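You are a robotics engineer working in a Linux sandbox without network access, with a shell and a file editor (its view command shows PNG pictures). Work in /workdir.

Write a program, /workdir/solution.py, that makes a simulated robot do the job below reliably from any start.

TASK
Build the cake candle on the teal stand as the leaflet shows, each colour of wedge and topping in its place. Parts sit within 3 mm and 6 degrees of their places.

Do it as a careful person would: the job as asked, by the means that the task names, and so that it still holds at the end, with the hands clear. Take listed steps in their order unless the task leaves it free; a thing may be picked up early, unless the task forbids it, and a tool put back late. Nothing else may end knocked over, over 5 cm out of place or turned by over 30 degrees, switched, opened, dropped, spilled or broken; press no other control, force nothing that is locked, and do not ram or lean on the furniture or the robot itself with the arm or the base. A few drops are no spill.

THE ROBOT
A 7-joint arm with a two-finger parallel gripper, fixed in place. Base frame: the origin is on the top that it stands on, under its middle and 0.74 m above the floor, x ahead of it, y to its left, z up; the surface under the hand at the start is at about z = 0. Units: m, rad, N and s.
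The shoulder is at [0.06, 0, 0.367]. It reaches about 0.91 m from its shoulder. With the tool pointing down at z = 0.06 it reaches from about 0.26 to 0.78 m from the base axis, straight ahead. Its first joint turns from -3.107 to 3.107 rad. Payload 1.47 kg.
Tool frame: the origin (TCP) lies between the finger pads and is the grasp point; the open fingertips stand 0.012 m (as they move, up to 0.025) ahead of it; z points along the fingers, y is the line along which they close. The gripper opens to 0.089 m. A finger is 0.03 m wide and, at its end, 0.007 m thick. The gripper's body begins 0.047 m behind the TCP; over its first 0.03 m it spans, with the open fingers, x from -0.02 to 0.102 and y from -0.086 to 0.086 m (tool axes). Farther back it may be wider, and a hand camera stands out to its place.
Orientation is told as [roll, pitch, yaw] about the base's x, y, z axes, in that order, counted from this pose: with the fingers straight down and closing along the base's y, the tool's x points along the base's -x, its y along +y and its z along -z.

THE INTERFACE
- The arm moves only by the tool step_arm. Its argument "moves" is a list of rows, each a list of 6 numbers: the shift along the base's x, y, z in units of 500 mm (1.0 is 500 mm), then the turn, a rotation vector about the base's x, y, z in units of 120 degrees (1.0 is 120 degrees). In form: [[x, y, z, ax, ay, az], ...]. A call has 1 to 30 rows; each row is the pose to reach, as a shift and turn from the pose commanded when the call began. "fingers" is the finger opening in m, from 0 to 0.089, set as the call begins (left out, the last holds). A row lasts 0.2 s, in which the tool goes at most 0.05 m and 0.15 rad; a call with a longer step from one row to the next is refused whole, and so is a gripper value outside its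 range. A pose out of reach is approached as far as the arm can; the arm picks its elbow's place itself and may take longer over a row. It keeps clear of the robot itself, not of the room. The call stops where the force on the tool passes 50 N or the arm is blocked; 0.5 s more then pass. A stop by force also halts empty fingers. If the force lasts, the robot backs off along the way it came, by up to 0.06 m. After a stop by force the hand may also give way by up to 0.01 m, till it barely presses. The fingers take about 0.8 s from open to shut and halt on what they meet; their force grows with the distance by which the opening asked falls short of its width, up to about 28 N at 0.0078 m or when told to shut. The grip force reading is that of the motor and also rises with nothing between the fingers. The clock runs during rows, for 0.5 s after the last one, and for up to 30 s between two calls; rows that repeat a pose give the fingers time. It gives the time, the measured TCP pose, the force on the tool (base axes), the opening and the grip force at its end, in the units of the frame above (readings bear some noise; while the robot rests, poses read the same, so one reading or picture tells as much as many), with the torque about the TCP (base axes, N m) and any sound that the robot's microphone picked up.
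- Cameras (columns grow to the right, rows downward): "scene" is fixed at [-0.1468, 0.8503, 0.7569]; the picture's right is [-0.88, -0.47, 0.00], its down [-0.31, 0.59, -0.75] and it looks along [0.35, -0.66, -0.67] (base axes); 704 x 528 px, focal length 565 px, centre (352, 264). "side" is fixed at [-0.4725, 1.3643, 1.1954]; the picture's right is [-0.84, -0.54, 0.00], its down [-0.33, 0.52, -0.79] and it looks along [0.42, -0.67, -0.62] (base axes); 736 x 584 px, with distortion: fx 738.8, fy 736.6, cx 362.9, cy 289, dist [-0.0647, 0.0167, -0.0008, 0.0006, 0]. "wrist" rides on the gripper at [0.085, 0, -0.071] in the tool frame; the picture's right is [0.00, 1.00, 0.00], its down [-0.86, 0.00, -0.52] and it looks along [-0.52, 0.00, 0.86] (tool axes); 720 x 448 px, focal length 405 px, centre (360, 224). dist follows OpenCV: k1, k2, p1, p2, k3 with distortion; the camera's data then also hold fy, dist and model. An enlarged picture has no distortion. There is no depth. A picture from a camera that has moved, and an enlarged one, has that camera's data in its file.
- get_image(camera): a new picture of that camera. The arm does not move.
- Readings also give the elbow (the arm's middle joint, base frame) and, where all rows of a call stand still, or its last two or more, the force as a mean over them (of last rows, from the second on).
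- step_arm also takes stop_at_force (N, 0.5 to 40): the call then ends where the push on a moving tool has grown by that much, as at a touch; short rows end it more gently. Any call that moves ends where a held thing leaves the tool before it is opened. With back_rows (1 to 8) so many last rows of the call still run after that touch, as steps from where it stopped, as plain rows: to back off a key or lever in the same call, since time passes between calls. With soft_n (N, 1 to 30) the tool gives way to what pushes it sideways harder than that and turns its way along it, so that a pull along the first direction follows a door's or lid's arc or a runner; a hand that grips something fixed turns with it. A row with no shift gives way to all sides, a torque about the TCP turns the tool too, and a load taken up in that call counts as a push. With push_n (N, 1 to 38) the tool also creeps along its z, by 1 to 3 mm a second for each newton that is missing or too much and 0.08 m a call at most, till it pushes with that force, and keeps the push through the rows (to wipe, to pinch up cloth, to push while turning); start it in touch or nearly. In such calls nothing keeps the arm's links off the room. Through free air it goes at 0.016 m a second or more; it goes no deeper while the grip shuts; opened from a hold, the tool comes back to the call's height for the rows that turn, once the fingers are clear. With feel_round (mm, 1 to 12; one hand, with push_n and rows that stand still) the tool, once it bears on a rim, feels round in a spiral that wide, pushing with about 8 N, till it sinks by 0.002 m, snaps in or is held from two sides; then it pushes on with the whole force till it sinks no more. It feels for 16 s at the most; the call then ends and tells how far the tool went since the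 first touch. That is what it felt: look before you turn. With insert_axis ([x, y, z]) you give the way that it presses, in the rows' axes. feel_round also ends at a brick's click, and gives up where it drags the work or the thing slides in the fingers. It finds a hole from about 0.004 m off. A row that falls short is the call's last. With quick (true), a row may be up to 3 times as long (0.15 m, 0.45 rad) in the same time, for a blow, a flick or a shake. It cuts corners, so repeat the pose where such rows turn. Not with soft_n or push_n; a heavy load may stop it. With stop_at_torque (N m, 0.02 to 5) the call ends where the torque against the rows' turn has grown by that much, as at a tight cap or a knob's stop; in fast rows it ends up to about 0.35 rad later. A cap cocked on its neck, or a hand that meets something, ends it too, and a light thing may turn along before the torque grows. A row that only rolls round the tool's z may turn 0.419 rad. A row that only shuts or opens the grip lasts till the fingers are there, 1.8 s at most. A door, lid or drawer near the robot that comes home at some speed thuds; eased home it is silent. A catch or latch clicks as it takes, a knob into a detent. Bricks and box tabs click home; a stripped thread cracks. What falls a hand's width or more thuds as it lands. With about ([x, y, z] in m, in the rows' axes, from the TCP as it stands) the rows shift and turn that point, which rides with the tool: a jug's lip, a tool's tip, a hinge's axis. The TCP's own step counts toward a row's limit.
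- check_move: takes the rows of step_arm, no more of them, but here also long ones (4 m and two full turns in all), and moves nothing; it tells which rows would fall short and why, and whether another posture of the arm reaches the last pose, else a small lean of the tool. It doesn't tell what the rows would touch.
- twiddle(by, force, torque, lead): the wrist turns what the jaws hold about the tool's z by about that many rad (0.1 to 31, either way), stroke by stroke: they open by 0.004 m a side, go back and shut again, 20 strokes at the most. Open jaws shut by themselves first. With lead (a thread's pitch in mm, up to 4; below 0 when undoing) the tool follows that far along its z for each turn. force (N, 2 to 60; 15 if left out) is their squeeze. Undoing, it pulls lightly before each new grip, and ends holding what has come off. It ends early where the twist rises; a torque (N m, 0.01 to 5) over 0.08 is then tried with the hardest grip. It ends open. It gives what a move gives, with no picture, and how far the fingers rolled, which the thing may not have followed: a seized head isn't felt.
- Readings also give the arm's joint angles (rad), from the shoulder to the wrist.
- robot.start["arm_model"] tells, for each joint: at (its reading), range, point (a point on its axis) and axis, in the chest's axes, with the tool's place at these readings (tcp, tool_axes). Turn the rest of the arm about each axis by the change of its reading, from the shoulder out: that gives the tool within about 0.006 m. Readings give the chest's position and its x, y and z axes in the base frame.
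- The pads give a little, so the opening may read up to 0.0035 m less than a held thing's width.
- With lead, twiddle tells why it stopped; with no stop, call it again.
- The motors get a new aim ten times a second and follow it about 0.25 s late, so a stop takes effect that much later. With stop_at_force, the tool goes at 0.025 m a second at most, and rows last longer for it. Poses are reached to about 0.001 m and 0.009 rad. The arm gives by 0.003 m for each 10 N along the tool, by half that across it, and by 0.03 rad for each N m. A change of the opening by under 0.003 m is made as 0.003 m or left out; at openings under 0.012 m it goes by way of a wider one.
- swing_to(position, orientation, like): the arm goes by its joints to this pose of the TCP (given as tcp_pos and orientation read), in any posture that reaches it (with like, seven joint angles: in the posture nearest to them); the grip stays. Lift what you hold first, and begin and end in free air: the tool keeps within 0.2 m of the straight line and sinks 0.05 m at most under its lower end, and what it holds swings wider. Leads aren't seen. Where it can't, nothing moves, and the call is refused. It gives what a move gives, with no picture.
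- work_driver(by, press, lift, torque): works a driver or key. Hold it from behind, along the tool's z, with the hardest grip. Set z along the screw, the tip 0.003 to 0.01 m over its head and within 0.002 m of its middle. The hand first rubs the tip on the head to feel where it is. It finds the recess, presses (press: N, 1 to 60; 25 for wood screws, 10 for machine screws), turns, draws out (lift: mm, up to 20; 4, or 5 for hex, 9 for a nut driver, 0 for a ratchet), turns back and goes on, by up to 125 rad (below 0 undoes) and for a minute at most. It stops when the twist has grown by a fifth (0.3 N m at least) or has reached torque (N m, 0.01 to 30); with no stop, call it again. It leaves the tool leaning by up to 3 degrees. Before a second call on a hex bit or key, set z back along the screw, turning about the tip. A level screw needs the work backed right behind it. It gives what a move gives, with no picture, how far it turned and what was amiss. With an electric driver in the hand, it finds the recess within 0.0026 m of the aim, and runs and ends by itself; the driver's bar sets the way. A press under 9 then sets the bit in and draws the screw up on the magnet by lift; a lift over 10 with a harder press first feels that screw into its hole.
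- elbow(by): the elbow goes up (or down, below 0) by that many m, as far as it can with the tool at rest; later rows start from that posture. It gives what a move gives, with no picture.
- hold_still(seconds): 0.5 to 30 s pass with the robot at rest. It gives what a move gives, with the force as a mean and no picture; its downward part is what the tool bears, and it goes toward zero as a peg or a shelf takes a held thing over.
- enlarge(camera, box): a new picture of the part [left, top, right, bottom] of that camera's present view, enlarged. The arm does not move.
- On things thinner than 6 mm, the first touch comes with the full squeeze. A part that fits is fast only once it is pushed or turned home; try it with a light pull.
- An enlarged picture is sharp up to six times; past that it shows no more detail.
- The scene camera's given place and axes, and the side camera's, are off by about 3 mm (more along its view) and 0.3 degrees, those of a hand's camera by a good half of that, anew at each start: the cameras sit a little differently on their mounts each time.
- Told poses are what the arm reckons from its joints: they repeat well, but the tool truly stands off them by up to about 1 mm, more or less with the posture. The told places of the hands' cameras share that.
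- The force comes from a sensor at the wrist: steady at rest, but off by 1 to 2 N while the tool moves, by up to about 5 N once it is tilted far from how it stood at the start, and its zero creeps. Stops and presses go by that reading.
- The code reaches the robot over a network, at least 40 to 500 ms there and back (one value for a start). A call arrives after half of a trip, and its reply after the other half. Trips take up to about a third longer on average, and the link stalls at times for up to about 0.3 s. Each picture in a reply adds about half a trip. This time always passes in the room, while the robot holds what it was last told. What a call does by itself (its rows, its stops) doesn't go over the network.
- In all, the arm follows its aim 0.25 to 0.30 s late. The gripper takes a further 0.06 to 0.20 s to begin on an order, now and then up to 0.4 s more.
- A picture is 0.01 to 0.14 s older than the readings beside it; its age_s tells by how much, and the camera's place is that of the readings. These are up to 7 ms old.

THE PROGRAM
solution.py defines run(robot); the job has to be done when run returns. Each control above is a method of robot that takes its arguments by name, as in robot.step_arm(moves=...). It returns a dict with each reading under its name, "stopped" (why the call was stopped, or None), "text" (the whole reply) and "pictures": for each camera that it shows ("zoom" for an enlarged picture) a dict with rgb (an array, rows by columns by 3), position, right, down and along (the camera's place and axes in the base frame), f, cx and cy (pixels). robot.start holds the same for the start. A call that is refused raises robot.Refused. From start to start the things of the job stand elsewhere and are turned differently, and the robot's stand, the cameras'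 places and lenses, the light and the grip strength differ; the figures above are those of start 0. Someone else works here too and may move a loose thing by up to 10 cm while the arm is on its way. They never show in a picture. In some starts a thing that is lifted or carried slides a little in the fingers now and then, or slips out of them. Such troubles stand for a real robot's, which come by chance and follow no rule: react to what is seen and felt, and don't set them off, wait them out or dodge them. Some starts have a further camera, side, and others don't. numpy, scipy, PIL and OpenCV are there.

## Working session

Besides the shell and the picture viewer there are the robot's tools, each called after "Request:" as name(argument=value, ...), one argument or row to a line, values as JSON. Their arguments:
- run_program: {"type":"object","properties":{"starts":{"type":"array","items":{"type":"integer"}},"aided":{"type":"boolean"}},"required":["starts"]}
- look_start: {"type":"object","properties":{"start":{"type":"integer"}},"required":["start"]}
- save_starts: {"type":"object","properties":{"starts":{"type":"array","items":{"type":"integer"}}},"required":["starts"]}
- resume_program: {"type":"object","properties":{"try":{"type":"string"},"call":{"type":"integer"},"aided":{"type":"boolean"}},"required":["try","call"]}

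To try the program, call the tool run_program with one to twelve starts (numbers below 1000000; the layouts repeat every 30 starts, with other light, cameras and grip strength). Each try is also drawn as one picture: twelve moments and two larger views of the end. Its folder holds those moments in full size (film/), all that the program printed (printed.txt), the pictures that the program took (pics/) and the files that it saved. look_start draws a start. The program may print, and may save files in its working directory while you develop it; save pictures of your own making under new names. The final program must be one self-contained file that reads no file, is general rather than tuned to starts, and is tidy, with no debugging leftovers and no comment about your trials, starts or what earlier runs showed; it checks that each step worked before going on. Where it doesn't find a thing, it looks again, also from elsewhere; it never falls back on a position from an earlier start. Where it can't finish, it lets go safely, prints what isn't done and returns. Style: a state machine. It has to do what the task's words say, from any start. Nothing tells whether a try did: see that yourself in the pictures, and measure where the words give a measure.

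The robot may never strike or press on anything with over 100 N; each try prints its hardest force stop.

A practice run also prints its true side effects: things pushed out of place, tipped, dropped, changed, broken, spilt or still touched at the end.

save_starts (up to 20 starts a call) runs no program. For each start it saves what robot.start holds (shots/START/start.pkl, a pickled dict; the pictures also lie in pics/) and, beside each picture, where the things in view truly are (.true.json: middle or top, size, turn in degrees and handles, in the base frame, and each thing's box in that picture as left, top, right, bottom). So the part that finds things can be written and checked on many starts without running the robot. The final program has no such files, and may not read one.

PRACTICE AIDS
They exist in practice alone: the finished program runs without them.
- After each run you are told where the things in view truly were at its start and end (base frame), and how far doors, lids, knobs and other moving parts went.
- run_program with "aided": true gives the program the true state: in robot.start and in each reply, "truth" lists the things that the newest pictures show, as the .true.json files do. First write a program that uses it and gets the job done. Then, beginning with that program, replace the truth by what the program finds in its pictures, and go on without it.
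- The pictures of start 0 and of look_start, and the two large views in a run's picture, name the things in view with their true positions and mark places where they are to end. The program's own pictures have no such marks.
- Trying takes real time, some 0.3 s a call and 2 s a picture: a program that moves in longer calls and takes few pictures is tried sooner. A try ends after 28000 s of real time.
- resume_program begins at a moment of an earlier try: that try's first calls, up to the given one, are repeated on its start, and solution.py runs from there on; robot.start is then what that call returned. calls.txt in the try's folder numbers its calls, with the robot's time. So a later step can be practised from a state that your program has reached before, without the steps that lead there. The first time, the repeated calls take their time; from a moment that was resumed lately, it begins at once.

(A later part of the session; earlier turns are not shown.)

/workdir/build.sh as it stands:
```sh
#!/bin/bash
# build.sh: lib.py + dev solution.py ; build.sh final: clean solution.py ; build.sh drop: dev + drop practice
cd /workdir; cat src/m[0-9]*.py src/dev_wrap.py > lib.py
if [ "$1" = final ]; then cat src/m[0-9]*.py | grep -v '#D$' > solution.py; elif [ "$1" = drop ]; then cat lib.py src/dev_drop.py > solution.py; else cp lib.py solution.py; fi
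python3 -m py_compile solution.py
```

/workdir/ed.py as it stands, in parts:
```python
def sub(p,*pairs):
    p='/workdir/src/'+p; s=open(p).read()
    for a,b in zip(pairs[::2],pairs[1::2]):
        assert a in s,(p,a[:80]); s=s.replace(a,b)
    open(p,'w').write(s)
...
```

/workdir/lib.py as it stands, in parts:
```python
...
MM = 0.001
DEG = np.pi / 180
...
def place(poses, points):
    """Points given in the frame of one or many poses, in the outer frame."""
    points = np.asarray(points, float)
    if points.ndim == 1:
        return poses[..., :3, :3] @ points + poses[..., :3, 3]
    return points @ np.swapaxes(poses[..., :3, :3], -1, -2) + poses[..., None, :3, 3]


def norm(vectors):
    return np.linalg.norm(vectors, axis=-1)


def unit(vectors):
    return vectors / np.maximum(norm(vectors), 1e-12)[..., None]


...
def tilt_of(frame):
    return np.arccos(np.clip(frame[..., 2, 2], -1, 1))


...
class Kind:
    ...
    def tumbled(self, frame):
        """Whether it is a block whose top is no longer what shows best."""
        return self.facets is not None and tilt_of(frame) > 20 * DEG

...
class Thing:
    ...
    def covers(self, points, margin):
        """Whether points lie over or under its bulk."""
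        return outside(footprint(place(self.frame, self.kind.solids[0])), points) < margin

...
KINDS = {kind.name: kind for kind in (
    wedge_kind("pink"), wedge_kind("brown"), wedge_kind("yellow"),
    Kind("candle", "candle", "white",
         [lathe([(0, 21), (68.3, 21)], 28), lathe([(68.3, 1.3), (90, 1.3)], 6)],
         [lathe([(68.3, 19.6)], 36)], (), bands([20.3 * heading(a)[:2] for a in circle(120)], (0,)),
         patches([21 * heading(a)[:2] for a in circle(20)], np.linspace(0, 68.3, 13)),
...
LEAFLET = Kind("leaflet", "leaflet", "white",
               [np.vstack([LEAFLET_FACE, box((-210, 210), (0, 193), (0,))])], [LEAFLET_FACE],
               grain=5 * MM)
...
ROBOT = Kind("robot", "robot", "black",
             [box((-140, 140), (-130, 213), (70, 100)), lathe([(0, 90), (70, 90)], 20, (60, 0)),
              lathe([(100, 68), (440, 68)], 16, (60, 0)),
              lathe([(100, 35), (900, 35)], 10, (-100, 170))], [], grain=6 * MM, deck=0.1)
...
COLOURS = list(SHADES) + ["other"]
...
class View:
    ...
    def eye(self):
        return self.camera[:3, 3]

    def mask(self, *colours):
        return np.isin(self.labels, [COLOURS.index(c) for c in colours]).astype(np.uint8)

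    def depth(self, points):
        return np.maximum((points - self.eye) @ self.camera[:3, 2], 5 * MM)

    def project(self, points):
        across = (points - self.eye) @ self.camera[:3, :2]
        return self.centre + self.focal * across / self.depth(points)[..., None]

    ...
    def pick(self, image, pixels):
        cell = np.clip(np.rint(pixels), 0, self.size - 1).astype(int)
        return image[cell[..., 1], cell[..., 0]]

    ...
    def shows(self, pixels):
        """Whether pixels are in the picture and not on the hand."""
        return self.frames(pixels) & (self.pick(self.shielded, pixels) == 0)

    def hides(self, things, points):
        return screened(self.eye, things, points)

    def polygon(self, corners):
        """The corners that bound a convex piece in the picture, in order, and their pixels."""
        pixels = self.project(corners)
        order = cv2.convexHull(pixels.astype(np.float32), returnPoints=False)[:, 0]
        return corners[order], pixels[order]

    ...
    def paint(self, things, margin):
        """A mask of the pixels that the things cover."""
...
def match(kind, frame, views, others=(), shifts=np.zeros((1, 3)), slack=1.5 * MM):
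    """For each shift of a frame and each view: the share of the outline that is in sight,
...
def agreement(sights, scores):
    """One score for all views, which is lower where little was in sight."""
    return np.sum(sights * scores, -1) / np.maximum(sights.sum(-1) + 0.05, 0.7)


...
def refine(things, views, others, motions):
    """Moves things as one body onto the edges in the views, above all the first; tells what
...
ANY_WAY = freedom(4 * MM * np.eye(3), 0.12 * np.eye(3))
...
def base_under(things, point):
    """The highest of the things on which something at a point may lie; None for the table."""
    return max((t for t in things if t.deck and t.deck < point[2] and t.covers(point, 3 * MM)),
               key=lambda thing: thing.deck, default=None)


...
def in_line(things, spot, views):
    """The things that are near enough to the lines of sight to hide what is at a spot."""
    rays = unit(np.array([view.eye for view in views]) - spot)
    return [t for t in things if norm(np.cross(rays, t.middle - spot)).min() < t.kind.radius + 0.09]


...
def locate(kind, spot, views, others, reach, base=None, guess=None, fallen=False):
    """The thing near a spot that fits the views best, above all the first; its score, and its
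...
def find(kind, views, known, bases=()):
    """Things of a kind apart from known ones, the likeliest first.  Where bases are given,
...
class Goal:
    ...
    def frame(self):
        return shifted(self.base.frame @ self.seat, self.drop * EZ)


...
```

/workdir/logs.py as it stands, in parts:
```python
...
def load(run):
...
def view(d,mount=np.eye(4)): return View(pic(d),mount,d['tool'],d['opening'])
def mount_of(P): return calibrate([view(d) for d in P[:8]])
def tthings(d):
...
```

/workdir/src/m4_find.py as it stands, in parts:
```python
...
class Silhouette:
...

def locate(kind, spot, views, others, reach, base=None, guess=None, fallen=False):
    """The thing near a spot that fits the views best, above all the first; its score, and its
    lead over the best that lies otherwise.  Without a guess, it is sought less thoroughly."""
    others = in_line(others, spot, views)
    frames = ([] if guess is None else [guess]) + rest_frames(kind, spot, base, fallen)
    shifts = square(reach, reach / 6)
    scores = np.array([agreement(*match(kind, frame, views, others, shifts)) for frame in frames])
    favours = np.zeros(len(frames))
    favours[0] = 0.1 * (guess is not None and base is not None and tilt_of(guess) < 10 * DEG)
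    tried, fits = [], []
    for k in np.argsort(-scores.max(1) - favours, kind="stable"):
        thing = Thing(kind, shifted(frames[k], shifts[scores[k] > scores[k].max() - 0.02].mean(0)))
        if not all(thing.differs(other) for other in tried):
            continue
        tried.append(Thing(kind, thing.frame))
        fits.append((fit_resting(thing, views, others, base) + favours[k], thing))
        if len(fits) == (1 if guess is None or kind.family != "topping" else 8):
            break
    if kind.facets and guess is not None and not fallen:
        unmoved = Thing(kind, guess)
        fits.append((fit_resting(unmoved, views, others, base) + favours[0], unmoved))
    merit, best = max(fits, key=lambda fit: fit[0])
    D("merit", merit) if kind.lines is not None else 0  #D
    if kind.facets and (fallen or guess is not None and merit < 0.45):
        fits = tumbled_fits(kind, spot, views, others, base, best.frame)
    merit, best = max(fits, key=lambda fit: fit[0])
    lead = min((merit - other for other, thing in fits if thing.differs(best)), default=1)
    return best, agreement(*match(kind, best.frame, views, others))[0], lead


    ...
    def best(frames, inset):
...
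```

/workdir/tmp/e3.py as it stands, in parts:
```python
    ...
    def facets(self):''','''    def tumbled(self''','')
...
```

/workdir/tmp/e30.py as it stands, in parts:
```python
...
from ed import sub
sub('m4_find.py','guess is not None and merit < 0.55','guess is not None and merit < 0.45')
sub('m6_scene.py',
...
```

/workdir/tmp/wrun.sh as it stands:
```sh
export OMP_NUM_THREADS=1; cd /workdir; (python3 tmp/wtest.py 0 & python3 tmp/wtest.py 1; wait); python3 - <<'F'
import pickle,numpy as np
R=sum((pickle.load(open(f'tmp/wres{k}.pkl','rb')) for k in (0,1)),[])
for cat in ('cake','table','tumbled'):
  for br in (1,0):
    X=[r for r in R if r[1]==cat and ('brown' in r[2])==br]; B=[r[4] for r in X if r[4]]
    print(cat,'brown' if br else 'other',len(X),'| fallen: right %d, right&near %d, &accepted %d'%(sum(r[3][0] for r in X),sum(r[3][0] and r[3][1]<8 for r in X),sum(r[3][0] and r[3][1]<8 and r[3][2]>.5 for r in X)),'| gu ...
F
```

View /workdir/tmp/o.png

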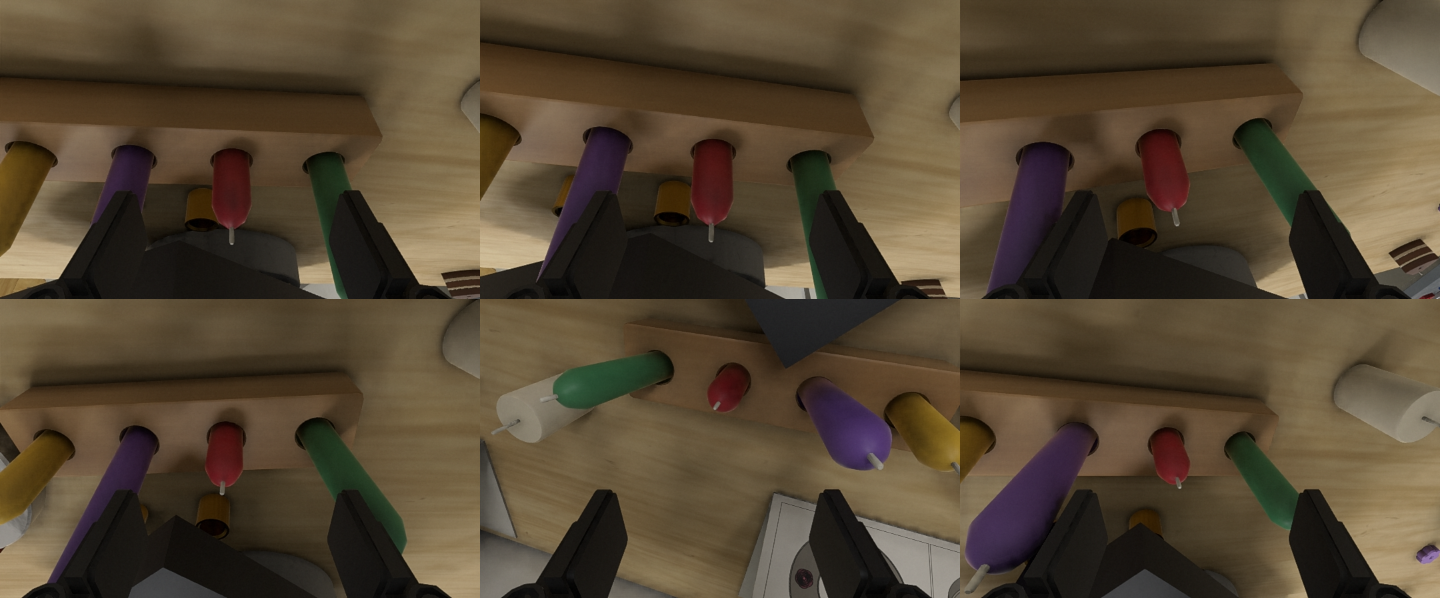

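```bash
cd /workdir && cat tmp/wtest.py; ls -la tmp/*.pkl | tail -20; ls tmp/w*.py
```

```text
import sys,collections; sys.path.insert(0,'/workdir')
from logs import *
from lib import _name
S=pickle.load(open('tmp/wset.pkl','rb')); res=[]
for i,o in list(enumerate(S))[int(sys.argv[1])::2]:
    d=o['d']; v=view(d,o['M']); t=d['truth'][o['k']]; c=np.array(t['centre']); T=tthings(d); kind=KINDS[o['name']]
    me=min((x for x in T if x.kind is kind),key=lambda x:norm(x.middle-c)); O=[x for x in T if x is not me and x.kind is not LEAFLET and x.tilt<20]
    rng=np.random.default_rng(i); off=np.r_[rng.normal(0,.003,2),0]; base=base_under(O,c)
    def judge(th,score):
        cc=place(th.frame,(kind.corners.min(0)+kind.corners.max(0))/2); return (abs(tilt_of(th.frame)/DEG-t['tilt'])<25,norm(cc-c)*1e3,score)
    a=judge(*locate(kind,c+off,[v],O,15*MM,base,None,True)[:2]); b=None
    if o['cat']!='tumbled': g=shifted(me.frame,off/2.5); b=judge(*locate(kind,Thing(kind,g).middle,[v],O,9*MM,base,g,False)[:2])
    res.append((i,o['cat'],o['name'],a,b))
pickle.dump(res,open(f'tmp/wres{sys.argv[1]}.pkl','wb'))
-rw-r--r-- 1 agent agent 110687161 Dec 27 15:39 tmp/P_011_start61.pkl
-rw-r--r-- 1 agent agent  36964762 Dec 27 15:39 tmp/P_011_start65.pkl
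-rw-r--r-- 1 agent agent  73138541 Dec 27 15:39 tmp/P_011_start66.pkl
-rw-r--r-- 1 agent agent  58859737 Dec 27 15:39 tmp/P_011_start76.pkl
-rw-r--r-- 1 agent agent  11782601 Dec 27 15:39 tmp/P_011_start78.pkl
-rw-r--r-- 1 agent agent  36497516 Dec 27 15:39 tmp/P_011_start84.pkl
-rw-r--r-- 1 agent agent    623782 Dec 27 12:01 tmp/col.pkl
-rw-r--r-- 1 agent agent     28527 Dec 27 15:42 tmp/eps.pkl
-rw-r--r-- 1 agent agent     90089 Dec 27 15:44 tmp/exp0.pkl
-rw-r--r-- 1 agent agent     92088 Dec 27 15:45 tmp/exp1.pkl
-rw-r--r-- 1 agent agent  46964913 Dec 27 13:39 tmp/held.pkl
-rw-r--r-- 1 agent agent      2280 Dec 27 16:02 tmp/lying.pkl
-rw-r--r-- 1 agent agent    321839 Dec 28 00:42 tmp/m1.pkl
-rw-r--r-- 1 agent agent    309763 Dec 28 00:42 tmp/m2.pkl
-rw-r--r-- 1 agent agent      1580 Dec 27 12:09 tmp/mounts.pkl
-rw-r--r-- 1 agent agent    518136 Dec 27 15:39 tmp/tops.pkl
-rw-r--r-- 1 agent agent       278 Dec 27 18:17 tmp/true132.pkl
-rw-r--r-- 1 agent agent      7438 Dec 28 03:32 tmp/wres0.pkl
-rw-r--r-- 1 agent agent      7345 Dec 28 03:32 tmp/wres1.pkl
-rw-r--r-- 1 agent agent  81151322 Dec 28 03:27 tmp/wset.pkl
tmp/why.py
tmp/wprior.py
tmp/wtest.py
```

```bash
cd /workdir && cat logs.py; ls runs | grep -c . ; ls -d runs/02[45]*/log.pkl runs/01[4-9]*/log.pkl 2>/dev/null | tr '\n' ' '
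```

```text
from dev import *
from lib import _name,_TRUE
from scipy.spatial.transform import Rotation
def load(run):
    log=pickle.load(open(f'runs/{run}/log.pkl','rb')); out=[]; last=log[0][2]
    for n,(name,kw,r) in enumerate(log[1:],1):
        if isinstance(r,str): continue
        if 'tcp_pos' in r: last=r
        for k,p in (r.get('pictures') or {}).items():
            tool=pose(last['tcp_pos'],Rotation.from_euler('xyz',last['orientation']).as_matrix()@TOOL_DOWN)
            out.append(dict(n=n,cam=k,raw=p,tool=tool,opening=last['opening'],truth=r.get('truth') or [],grip=last['grasp_force']))
    return out
def pic(d): return {**d['raw'],'rgb':cv2.imdecode(d['raw']['rgb'],1)}
def view(d,mount=np.eye(4)): return View(pic(d),mount,d['tool'],d['opening'])
def mount_of(P): return calibrate([view(d) for d in P[:8]])
def tthings(d):
    out=[]
    for t in d['truth']:
        n=_name(t)
        if n is None: continue
        kind={'stand':STAND,'rack':RACK,'leaflet':LEAFLET}.get(n) or KINDS[n]
        f=flat_pose(*t['centre'],t['yaw']*DEG)@pose(-(kind.corners.min(0)+kind.corners.max(0))/2)
        if t['tilt']<3:
            lv=np.array([0,.03,.0611,.1]); k=np.argmin(abs(lv-f[2,3]))
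            if abs(lv[k]-f[2,3])<.0015: f[2,3]=lv[k]
        th=Thing(kind,f); th.tilt=t['tilt']; out.append(th)
    return out
140
runs/014_start104/log.pkl runs/014_start109/log.pkl runs/014_start138/log.pkl runs/014_start90/log.pkl runs/014_start93/log.pkl runs/014_start96/log.pkl runs/014_start97/log.pkl runs/014_start99/log.pkl runs/015_start122/log.pkl runs/015_start124/log.pkl runs/015_start128/log.pkl runs/015_start131/log.pkl runs/015_start132/log.pkl runs/015_start133/log.pkl runs/015_start134/log.pkl runs/015_start168/log.pkl runs/016_start168/log.pkl runs/016_start45/log.pkl runs/016_start47/log.pkl runs/016_start50/log.pkl runs/016_start51/log.pkl runs/016_start52/log.pkl runs/016_start53/log.pkl runs/016_start55/log.pkl runs/016_start56/log.pkl runs/016_start57/log.pkl runs/016_start58/log.pkl runs/016_start59/log.pkl runs/017_start102/log.pkl runs/017_start82/log.pkl runs/017_start83/log.pkl runs/017_start86/log.pkl runs/017_start88/log.pkl runs/017_start92/log.pkl runs/018_start42/log.pkl runs/018_start63/log.pkl runs/018_start74/log.pkl runs/018_start79/log.pkl runs/018_start85/log.pkl runs/018_start98/log.pkl runs/019_start150/log.pkl runs/019_start151/log.pkl runs/019_start152/log.pkl runs/019_start154/log.pkl runs/019_start155/log.pkl runs/019_start156/log.pkl runs/019_start157/log.pkl runs/019_start159/log.pkl runs/019_start160/log.pkl runs/019_start161/log.pkl runs/019_start163/log.pkl runs/019_start166/log.pkl runs/024_start240/log.pkl runs/024_start241/log.pkl runs/024_start242/log.pkl runs/024_start243/log.pkl runs/024_start244/log.pkl runs/024_start245/log.pkl runs/024_start252/log.pkl runs/024_start258/log.pkl runs/025_start246/log.pkl runs/025_start247/log.pkl runs/025_start248/log.pkl runs/025_start249/log.pkl runs/025_start250/log.pkl runs/025_start251/log.pkl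 runs/025_start253/log.pkl runs/025_start254/log.pkl runs/025_start288/log.pkl runs/025_start318/log.pkl runs/025_start348/log.pkl runs/025_start378/log.pkl 
```

```bash
cd /workdir && cat > tmp/ph.py <<'E'
import sys,glob,collections; sys.path.insert(0,'/workdir')
from logs import *
import lib
def feats(th,v,O):
    k=th.kind; O=in_line(O,th.middle,[v])
    m=v.paint([Thing(k,th.frame)],0); body=np.zeros_like(m)
    px=v.polygon(place(th.frame,k.solids[0]))[1]; cv2.fillConvexPoly(body,px.round().astype(np.int32),1)
    g=max(int(round(2*MM*v.focal/v.depth(th.middle))),1)
    ins=cv2.erode(body,np.ones((2*g+1,)*2))&~v.shielded; ring=cv2.dilate(body,np.ones((6*g+1,)*2))&~cv2.dilate(body,np.ones((2*g+1,)*2))&~v.shielded&~v.paint(O,1)
    a=np.bincount(v.labels[ins>0],minlength=12)/max((ins>0).sum(),1); b=np.bincount(v.labels[ring>0],minlength=12)/max((ring>0).sum(),1)
    q=refine([Thing(k,th.frame)],[v],O,ANY_WAY/10)
    return dict(ins=dict(zip(COLOURS,a)),out=dict(zip(COLOURS,b)),q=q,depth=float(v.depth(th.middle)),tilt=tilt_of(th.frame)/DEG,level=th.level,mid=th.middle,score=agreement(*match(k,th.frame,[v],O))[0],sight=match(k,th.frame,[v],O)[0].max())
if __name__=='__main__':
  part=int(sys.argv[1]); res=[]
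  S=pickle.load(open('tmp/wset.pkl','rb'))
  for i,o in list(enumerate(S))[part::2]:
    if o['cat']!='tumbled': continue
    d=o['d']; v=view(d,o['M']); t=d['truth'][o['k']]; c=np.array(t['centre']); T=tthings(d); kind=KINDS[o['name']]
    me=min((x for x in T if x.kind is kind),key=lambda x:norm(x.middle-c)); O=[x for x in T if x is not me and x.kind is not LEAFLET and x.tilt<20]
    th=locate(kind,c,[v],O,15*MM,base_under(O,c),None,True)[0]
    res.append(('true',kind.name,i,feats(th,v,O),th.frame))
  del S
  runs=[r.split('/')[1] for p in ('025','024','019') for r in sorted(glob.glob(f'runs/{p}*/log.pkl'))]
  for run in runs[part::2]:
    P=[d for d in load(run) if d['cam']=='wrist']; M=mount_of(P)
    sel=[P[k] for k in (0,1,4,5,6,7,8)]+([d for d in P if 890<d['n']<990][::2] if '348' in run else [])
    for d in sel:
        v=view(d,M); T=tthings(d)+[Thing(ROBOT,np.eye(4))]; bases=[t for t in T if t.deck]
        for kind in (KINDS[n] for n in ('brown wedge','pink wedge','yellow wedge','candle')):
            for th in find(kind,[v],T,bases):
                if any(t.kind is LEAFLET and t.covers(th.middle,7*MM) for t in T): continue
                res.append(('phantom',kind.name,(run,d['n']),feats(th,v,T),th.frame))
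    pickle.dump(res,open(f'tmp/ph{part}.pkl','wb')); print(run,len(res),flush=True)
E
export OMP_NUM_THREADS=1; time (python3 tmp/ph.py 0 & python3 tmp/ph.py 1; wait)
```

```text
025_start246 38
025_start247 42
025_start249 43
025_start248 42
025_start250 46
025_start251 50
025_start254 52
025_start253 51
025_start288 55
025_start318 57
025_start378 59
024_start241 64
025_start348 67
024_start243 66
024_start245 71
024_start240 73
024_start258 72
024_start242 78
019_start151 73
024_start244 81
024_start252 82
019_start154 81
019_start150 90
019_start156 86
019_start152 94
019_start159 91
019_start155 100
019_start161 93
019_start157 103
019_start166 95
019_start160 106
019_start163 108
real	7m39.262s
user	14m38.625s
sys	0m2.285s
```

```bash
cd /workdir && cat > tmp/ph2.py <<'E'
import pickle,numpy as np,collections
R=sum((pickle.load(open(f'tmp/ph{k}.pkl','rb')) for k in (0,1)),[])
print(collections.Counter((r[0],r[1]) for r in R))
for cls in ('true','phantom'):
  for kn in ('brown wedge','pink wedge','yellow wedge','candle'):
    X=[r for r in R if r[0]==cls and r[1]==kn]
    if not X: continue
    col='white' if kn=='candle' else kn.split()[0]
    def P(f): return np.round(np.percentile([f(r[3]) for r in X],[0,10,25,50,75,90,100]),2).tolist()
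    print(cls,kn,len(X))
    print('  q',P(lambda f:f['q']),'score',P(lambda f:f['score']))
    print('  own',P(lambda f:f['ins'][col]),'white',P(lambda f:f['ins']['white']))
    print('  red',P(lambda f:f['ins']['red']),'rack',P(lambda f:f['ins']['rack']))
    print('  outrack',P(lambda f:f['out']['rack']),'outwood',P(lambda f:f['out']['wood']))
    print('  depth',P(lambda f:f['depth']),'level',P(lambda f:f['level']))
E
python3 tmp/ph2.py
```

```text
Counter({('phantom', 'brown wedge'): 56, ('phantom', 'pink wedge'): 49, ('true', 'brown wedge'): 42, ('phantom', 'candle'): 20, ('true', 'pink wedge'): 18, ('true', 'yellow wedge'): 14, ('phantom', 'yellow wedge'): 4})
true brown wedge 42
  q [0.4, 0.51, 0.58, 0.63, 0.73, 0.79, 0.83] score [0.45, 0.52, 0.62, 0.75, 0.87, 0.9, 0.94]
  own [0.46, 0.57, 0.69, 0.74, 0.76, 0.78, 0.9] white [0.06, 0.14, 0.16, 0.2, 0.23, 0.23, 0.31]
  red [0.0, 0.0, 0.0, 0.0, 0.0, 0.0, 0.05] rack [0.0, 0.0, 0.0, 0.0, 0.01, 0.08, 0.28]
  outrack [0.0, 0.0, 0.0, 0.0, 0.0, 0.0, 0.0] outwood [0.0, 0.92, 0.99, 1.0, 1.0, 1.0, 1.0]
  depth [0.14, 0.16, 0.16, 0.18, 0.18, 0.18, 0.27] level [-0.0, -0.0, -0.0, 0.0, 0.0, 0.02, 0.03]
true pink wedge 18
  q [0.41, 0.57, 0.67, 0.74, 0.76, 0.77, 0.79] score [0.67, 0.84, 0.91, 0.92, 0.94, 0.94, 0.94]
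  own [0.47, 0.58, 0.67, 0.73, 0.79, 0.85, 0.9] white [0.0, 0.03, 0.08, 0.14, 0.17, 0.19, 0.19]
  red [0.0, 0.0, 0.0, 0.0, 0.0, 0.01, 0.02] rack [0.0, 0.0, 0.0, 0.0, 0.0, 0.0, 0.01]
  outrack [0.0, 0.0, 0.0, 0.0, 0.0, 0.0, 0.0] outwood [0.92, 0.99, 1.0, 1.0, 1.0, 1.0, 1.0]
  depth [0.13, 0.14, 0.16, 0.18, 0.18, 0.25, 0.27] level [-0.0, -0.0, -0.0, 0.0, 0.0, 0.0, 0.0]
true yellow wedge 14
  q [0.56, 0.6, 0.64, 0.68, 0.7, 0.71, 0.84] score [0.61, 0.71, 0.72, 0.77, 0.9, 0.92, 0.92]
  own [0.66, 0.68, 0.69, 0.74, 0.75, 0.79, 0.86] white [0.08, 0.1, 0.14, 0.15, 0.18, 0.2, 0.2]
  red [0.0, 0.0, 0.0, 0.0, 0.0, 0.0, 0.0] rack [0.0, 0.0, 0.0, 0.0, 0.02, 0.04, 0.05]
  outrack [0.0, 0.0, 0.0, 0.0, 0.0, 0.0, 0.08] outwood [0.89, 0.94, 0.97, 1.0, 1.0, 1.0, 1.0]
  depth [0.14, 0.15, 0.17, 0.18, 0.2, 0.23, 0.24] level [-0.0, -0.0, 0.0, 0.0, 0.0, 0.03, 0.03]
phantom brown wedge 56
  q [0.18, 0.26, 0.28, 0.37, 0.43, 0.47, 0.67] score [0.51, 0.54, 0.59, 0.63, 0.7, 0.74, 0.92]
  own [0.03, 0.05, 0.08, 0.17, 0.38, 0.42, 0.5] white [0.0, 0.0, 0.0, 0.24, 0.39, 0.65, 0.8]
  red [0.0, 0.0, 0.0, 0.06, 0.08, 0.17, 0.58] rack [0.0, 0.0, 0.0, 0.01, 0.41, 0.7, 0.81]
  outrack [0.0, 0.0, 0.0, 0.0, 0.21, 0.35, 0.51] outwood [0.0, 0.04, 0.05, 0.08, 0.38, 0.52, 0.96]
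  depth [0.17, 0.46, 0.49, 0.51, 0.58, 0.61, 0.74] level [-0.0, -0.0, 0.0, 0.0, 0.0, 0.01, 0.05]
phantom pink wedge 49
  q [0.28, 0.31, 0.34, 0.38, 0.42, 0.47, 0.49] score [0.51, 0.51, 0.54, 0.66, 0.72, 0.77, 0.78]
  own [0.16, 0.18, 0.21, 0.28, 0.47, 0.54, 0.6] white [0.09, 0.13, 0.16, 0.27, 0.32, 0.36, 0.49]
  red [0.0, 0.0, 0.0, 0.02, 0.06, 0.07, 0.09] rack [0.0, 0.0, 0.0, 0.0, 0.01, 0.01, 0.05]
  outrack [0.0, 0.0, 0.0, 0.0, 0.0, 0.01, 0.03] outwood [0.0, 0.01, 0.03, 0.04, 0.06, 0.08, 0.1]
  depth [0.44, 0.48, 0.51, 0.54, 0.63, 0.68, 0.73] level [-0.0, -0.0, 0.0, 0.0, 0.0, 0.0, 0.02]
phantom yellow wedge 4
  q [0.25, 0.26, 0.28, 0.32, 0.34, 0.35, 0.36] score [0.53, 0.53, 0.54, 0.58, 0.61, 0.62, 0.62]
  own [0.19, 0.2, 0.21, 0.41, 0.67, 0.8, 0.89] white [0.1, 0.14, 0.2, 0.24, 0.29, 0.37, 0.43]
  red [0.0, 0.0, 0.0, 0.0, 0.01, 0.02, 0.03] rack [0.0, 0.0, 0.0, 0.0, 0.02, 0.03, 0.04]
  outrack [0.0, 0.0, 0.0, 0.01, 0.03, 0.07, 0.09] outwood [0.01, 0.01, 0.02, 0.15, 0.31, 0.36, 0.39]
  depth [0.21, 0.27, 0.35, 0.44, 0.52, 0.57, 0.6] level [0.0, 0.0, 0.0, 0.0, 0.0, 0.0, 0.0]
phantom candle 20
  q [0.04, 0.26, 0.38, 0.48, 0.56, 0.75, 0.84] score [0.5, 0.51, 0.53, 0.57, 0.6, 0.61, 0.64]
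  own [0.65, 0.73, 0.83, 0.9, 0.93, 0.96, 1.0] white [0.65, 0.73, 0.83, 0.9, 0.93, 0.96, 1.0]
  red [0.0, 0.0, 0.0, 0.0, 0.0, 0.0, 0.01] rack [0.0, 0.0, 0.0, 0.0, 0.0, 0.0, 0.01]
  outrack [0.0, 0.0, 0.0, 0.0, 0.0, 0.0, 0.02] outwood [0.32, 0.37, 0.39, 0.63, 0.75, 0.86, 1.0]
  depth [0.27, 0.4, 0.44, 0.49, 0.62, 0.67, 0.71] level [-0.0, 0.0, 0.0, 0.02, 0.03, 0.04, 0.04]
```

```bash
cd /workdir && cat > tmp/ph3.py <<'E'
import sys; sys.path.insert(0,'/workdir')
from logs import *
R=sum((pickle.load(open(f'tmp/ph{k}.pkl','rb')) for k in (0,1)),[])
X=[r for r in R if r[0]=='phantom' and r[3]['ins']['white' if r[1]=='candle' else r[1].split()[0]]>0.4]
X.sort(key=lambda r:(r[1],r[2])); print(len(X)); tiles=[]; cache={}
for r in X:
    run,n=r[2]
    if run not in cache: cache={run:[d for d in load(run) if d['cam']=='wrist']}
    d=next(d for d in cache[run] if d['n']==n); v=view(d); k=KINDS[r[1]]
    im=v.rgb[...,::-1].copy(); px=v.polygon(place(r[4],k.solids[0]))[1]; cv2.polylines(im,[px.round().astype(np.int32)],True,(0,255,0),1)
    c=px.mean(0); s=max(np.ptp(px,axis=0).max()*2.2,60); t=cv2.resize(cv2.getRectSubPix(im,(int(s),int(s)),tuple(map(float,c))),(150,150))
    f=r[3]; cv2.putText(t,'%s q%.2f s%.2f'%(r[1][:3],f['q'],f['score']),(2,11),0,.4,(0,0,255),1); cv2.putText(t,'w%.2f z%.0f t%.0f'%(f['out']['wood'],f['level']*1e3,f['tilt']),(2,145),0,.4,(0,0,255),1); tiles.append(t)
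while len(tiles)%10: tiles.append(tiles[0]*0)
cv2.imwrite('tmp/o.png',np.vstack([np.hstack(tiles[i:i+10]) for i in range(0,len(tiles),10)]))
E
python3 tmp/ph3.py
```

```text
51
```

View /workdir/tmp/o.png

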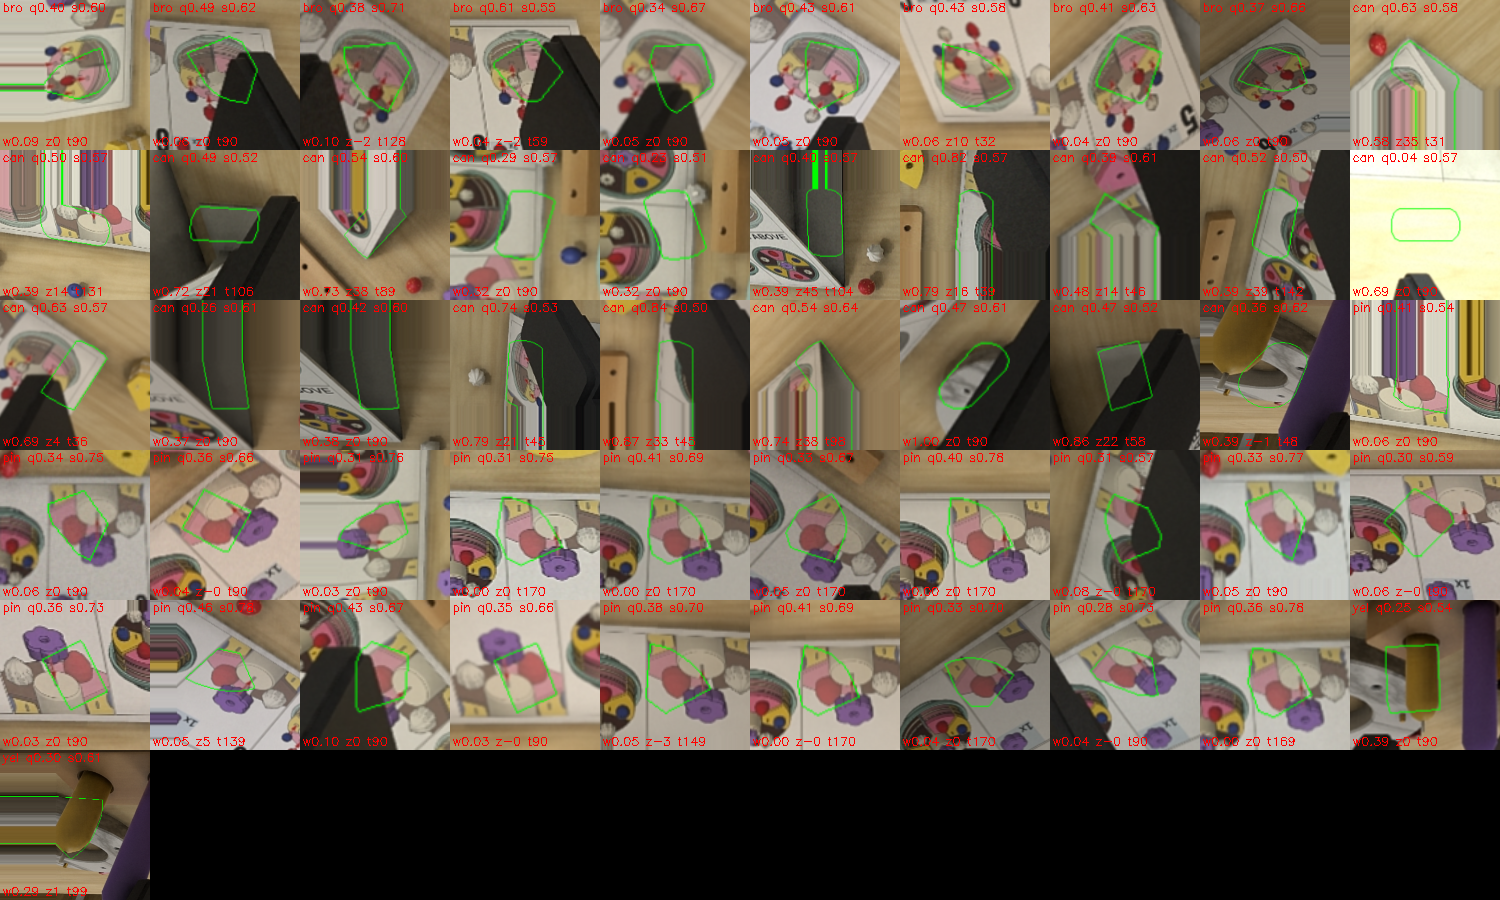

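```bash
cd /workdir && python3 - <<'E'
import pickle,numpy as np,collections
R=sum((pickle.load(open(f'tmp/ph{k}.pkl','rb')) for k in (0,1)),[])
for r in R:
    f=r[3]; col=r[1].split()[0]
    if r[0]=='true' and (f['tilt']>120 or f['ins'][col]<0.6): print(r[1],r[2],'tilt %.0f own %.2f white %.2f red %.2f rack %.2f brown %.2f black %.2f q %.2f s %.2f'%(f['tilt'],f['ins'][col],f['ins']['white'],f['ins']['red'],f['ins']['rack'],f['ins']['brown'],f['ins']['black'],f['q'],f['score']))
print()
for r in R:
    f=r[3]; col=r[1].split()[0]
    if r[0]=='phantom' and '348' in r[2][0] and col!='candle': print(r[1],r[2][1],'tilt %.0f own %.2f white %.2f red %.2f rack %.2f q %.2f s %.2f d %.2f'%(f['tilt'],f['ins'][col],f['ins']['white'],f['ins']['red'],f['ins']['rack'],f['q'],f['score'],f['depth']))
E
```

```text
brown wedge 60 tilt 90 own 0.54 white 0.16 red 0.00 rack 0.08 brown 0.54 black 0.00 q 0.65 s 0.52
pink wedge 80 tilt 169 own 0.57 white 0.00 red 0.00 rack 0.00 brown 0.32 black 0.00 q 0.77 s 0.91
brown wedge 90 tilt 96 own 0.55 white 0.15 red 0.00 rack 0.00 brown 0.55 black 0.05 q 0.50 s 0.65
pink wedge 110 tilt 91 own 0.47 white 0.12 red 0.00 rack 0.01 brown 0.09 black 0.00 q 0.77 s 0.76
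brown wedge 77 tilt 90 own 0.46 white 0.15 red 0.00 rack 0.28 brown 0.46 black 0.00 q 0.58 s 0.67
pink wedge 79 tilt 169 own 0.85 white 0.02 red 0.00 rack 0.00 brown 0.13 black 0.00 q 0.75 s 0.92
pink wedge 81 tilt 169 own 0.58 white 0.05 red 0.00 rack 0.00 brown 0.28 black 0.00 q 0.79 s 0.92
brown wedge 97 tilt 90 own 0.57 white 0.13 red 0.00 rack 0.19 brown 0.57 black 0.00 q 0.62 s 0.72
brown wedge 99 tilt 90 own 0.54 white 0.13 red 0.00 rack 0.19 brown 0.54 black 0.00 q 0.60 s 0.66
brown wedge 115 tilt 121 own 0.90 white 0.06 red 0.00 rack 0.00 brown 0.90 black 0.03 q 0.42 s 0.45

brown wedge 2 tilt 90 own 0.42 white 0.24 red 0.08 rack 0.01 q 0.37 s 0.66 d 0.46
pink wedge 2 tilt 170 own 0.47 white 0.28 red 0.00 rack 0.00 q 0.33 s 0.70 d 0.50
pink wedge 2 tilt 99 own 0.19 white 0.24 red 0.07 rack 0.01 q 0.35 s 0.62 d 0.44
pink wedge 2 tilt 90 own 0.24 white 0.09 red 0.07 rack 0.00 q 0.39 s 0.54 d 0.57
brown wedge 11 tilt 90 own 0.17 white 0.80 red 0.00 rack 0.00 q 0.46 s 0.92 d 0.58
brown wedge 11 tilt 109 own 0.21 white 0.61 red 0.00 rack 0.00 q 0.57 s 0.67 d 0.61
yellow wedge 900 tilt 90 own 0.60 white 0.24 red 0.00 rack 0.04 q 0.25 s 0.54 d 0.39
brown wedge 946 tilt 170 own 0.03 white 0.01 red 0.58 rack 0.11 q 0.29 s 0.51 d 0.17
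yellow wedge 955 tilt 99 own 0.89 white 0.10 red 0.00 rack 0.00 q 0.30 s 0.61 d 0.21
```

```bash
cd /workdir && cat > tmp/e31.py <<'E'
import sys; sys.path.insert(0,'/workdir')
from ed import sub
sub('m4_find.py',
'''def locate(kind, spot''',
'''def own_colour(thing, views, others):
    """How much of what shows of a wedge or a candle has the colour of its kind."""
    points = place(thing.frame, thing.kind.facets[0])
    normals = thing.kind.facets[1] @ thing.frame[:3, :3].T
    hits = sights = 0
    for view in views:
        pixels = view.project(points)
        areas = (np.maximum(np.sum(unit(view.eye - points) * normals, 1), 0)
                 * view.shows(pixels) * ~view.hides(others, points))
        hits += areas @ view.pick(view.mask(thing.kind.colour), pixels)
        sights += areas.sum()
    return hits / (sights + 1e-3)


def locate(kind, spot''',
'''    return best, agreement(*match(kind, best.frame, views, others))[0], lead
''',
'''    score = agreement(*match(kind, best.frame, views, others))[0]
    if kind.tumbled(best.frame):
        score *= min(own_colour(best, views, others) / 0.3, 1)
    return best, score, lead
''')
E
python3 tmp/e31.py && ./build.sh && cat > tmp/ph4.py <<'E'
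import sys; sys.path.insert(0,'/workdir')
from logs import *
P=[d for d in load('025_start348') if d['cam']=='wrist']; M=mount_of(P)
for d in [d for d in P if 895<d['n']<935][int(sys.argv[1])::2]:
    v=view(d,M); O=[Thing(ROBOT,np.eye(4))]
    th,s,l=locate(KINDS['brown wedge'],np.array([.188,.228,.024]),[v],O,9*MM,None,None,True)
    print(d['n'],round(s,2),round(own_colour(th,[v],O),2),[round(norm(t.middle-th.middle),2) for t in find(KINDS['brown wedge'],[v],O,O)])
E
export OMP_NUM_THREADS=1; (python3 tmp/ph4.py 0 & python3 tmp/ph4.py 1; wait); time bash tmp/wrun.sh
```

```text
900 0.03 0.02 []
906 0.13 0.11 []
913 0.05 0.03 []
919 0.0 0.0 []
925 0.05 0.02 []
931 0.01 0.0 []
896 0.02 0.01 []
903 0.04 0.02 []
909 0.0 0.0 []
916 0.0 0.0 []
922 0.0 0.0 []
928 0.0 0.0 []
934 0.0 0.0 []
cake brown 47 | fallen: right 36, right&near 34, &accepted 30 | guess: right 45, <2.5mm 41, median 1.3
cake other 40 | fallen: right 39, right&near 39, &accepted 39 | guess: right 40, <2.5mm 36, median 1.0
table brown 19 | fallen: right 19, right&near 19, &accepted 19 | guess: right 19, <2.5mm 18, median 1.3
table other 7 | fallen: right 7, right&near 7, &accepted 7 | guess: right 7, <2.5mm 7, median 1.4
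tumbled brown 42 | fallen: right 42, right&near 41, &accepted 38 
tumbled other 32 | fallen: right 32, right&near 32, &accepted 32 
real	2m20.756s
user	4m29.543s
sys	0m0.676s
```

```bash
cd /workdir && ./build.sh drop && python3 - <<'E'
print(max(len(l) for l in open('/workdir/lib.py').read().split('# ================= dev only')[0].split('\n') if not l.endswith('#D')))
E
```

```text
100
```

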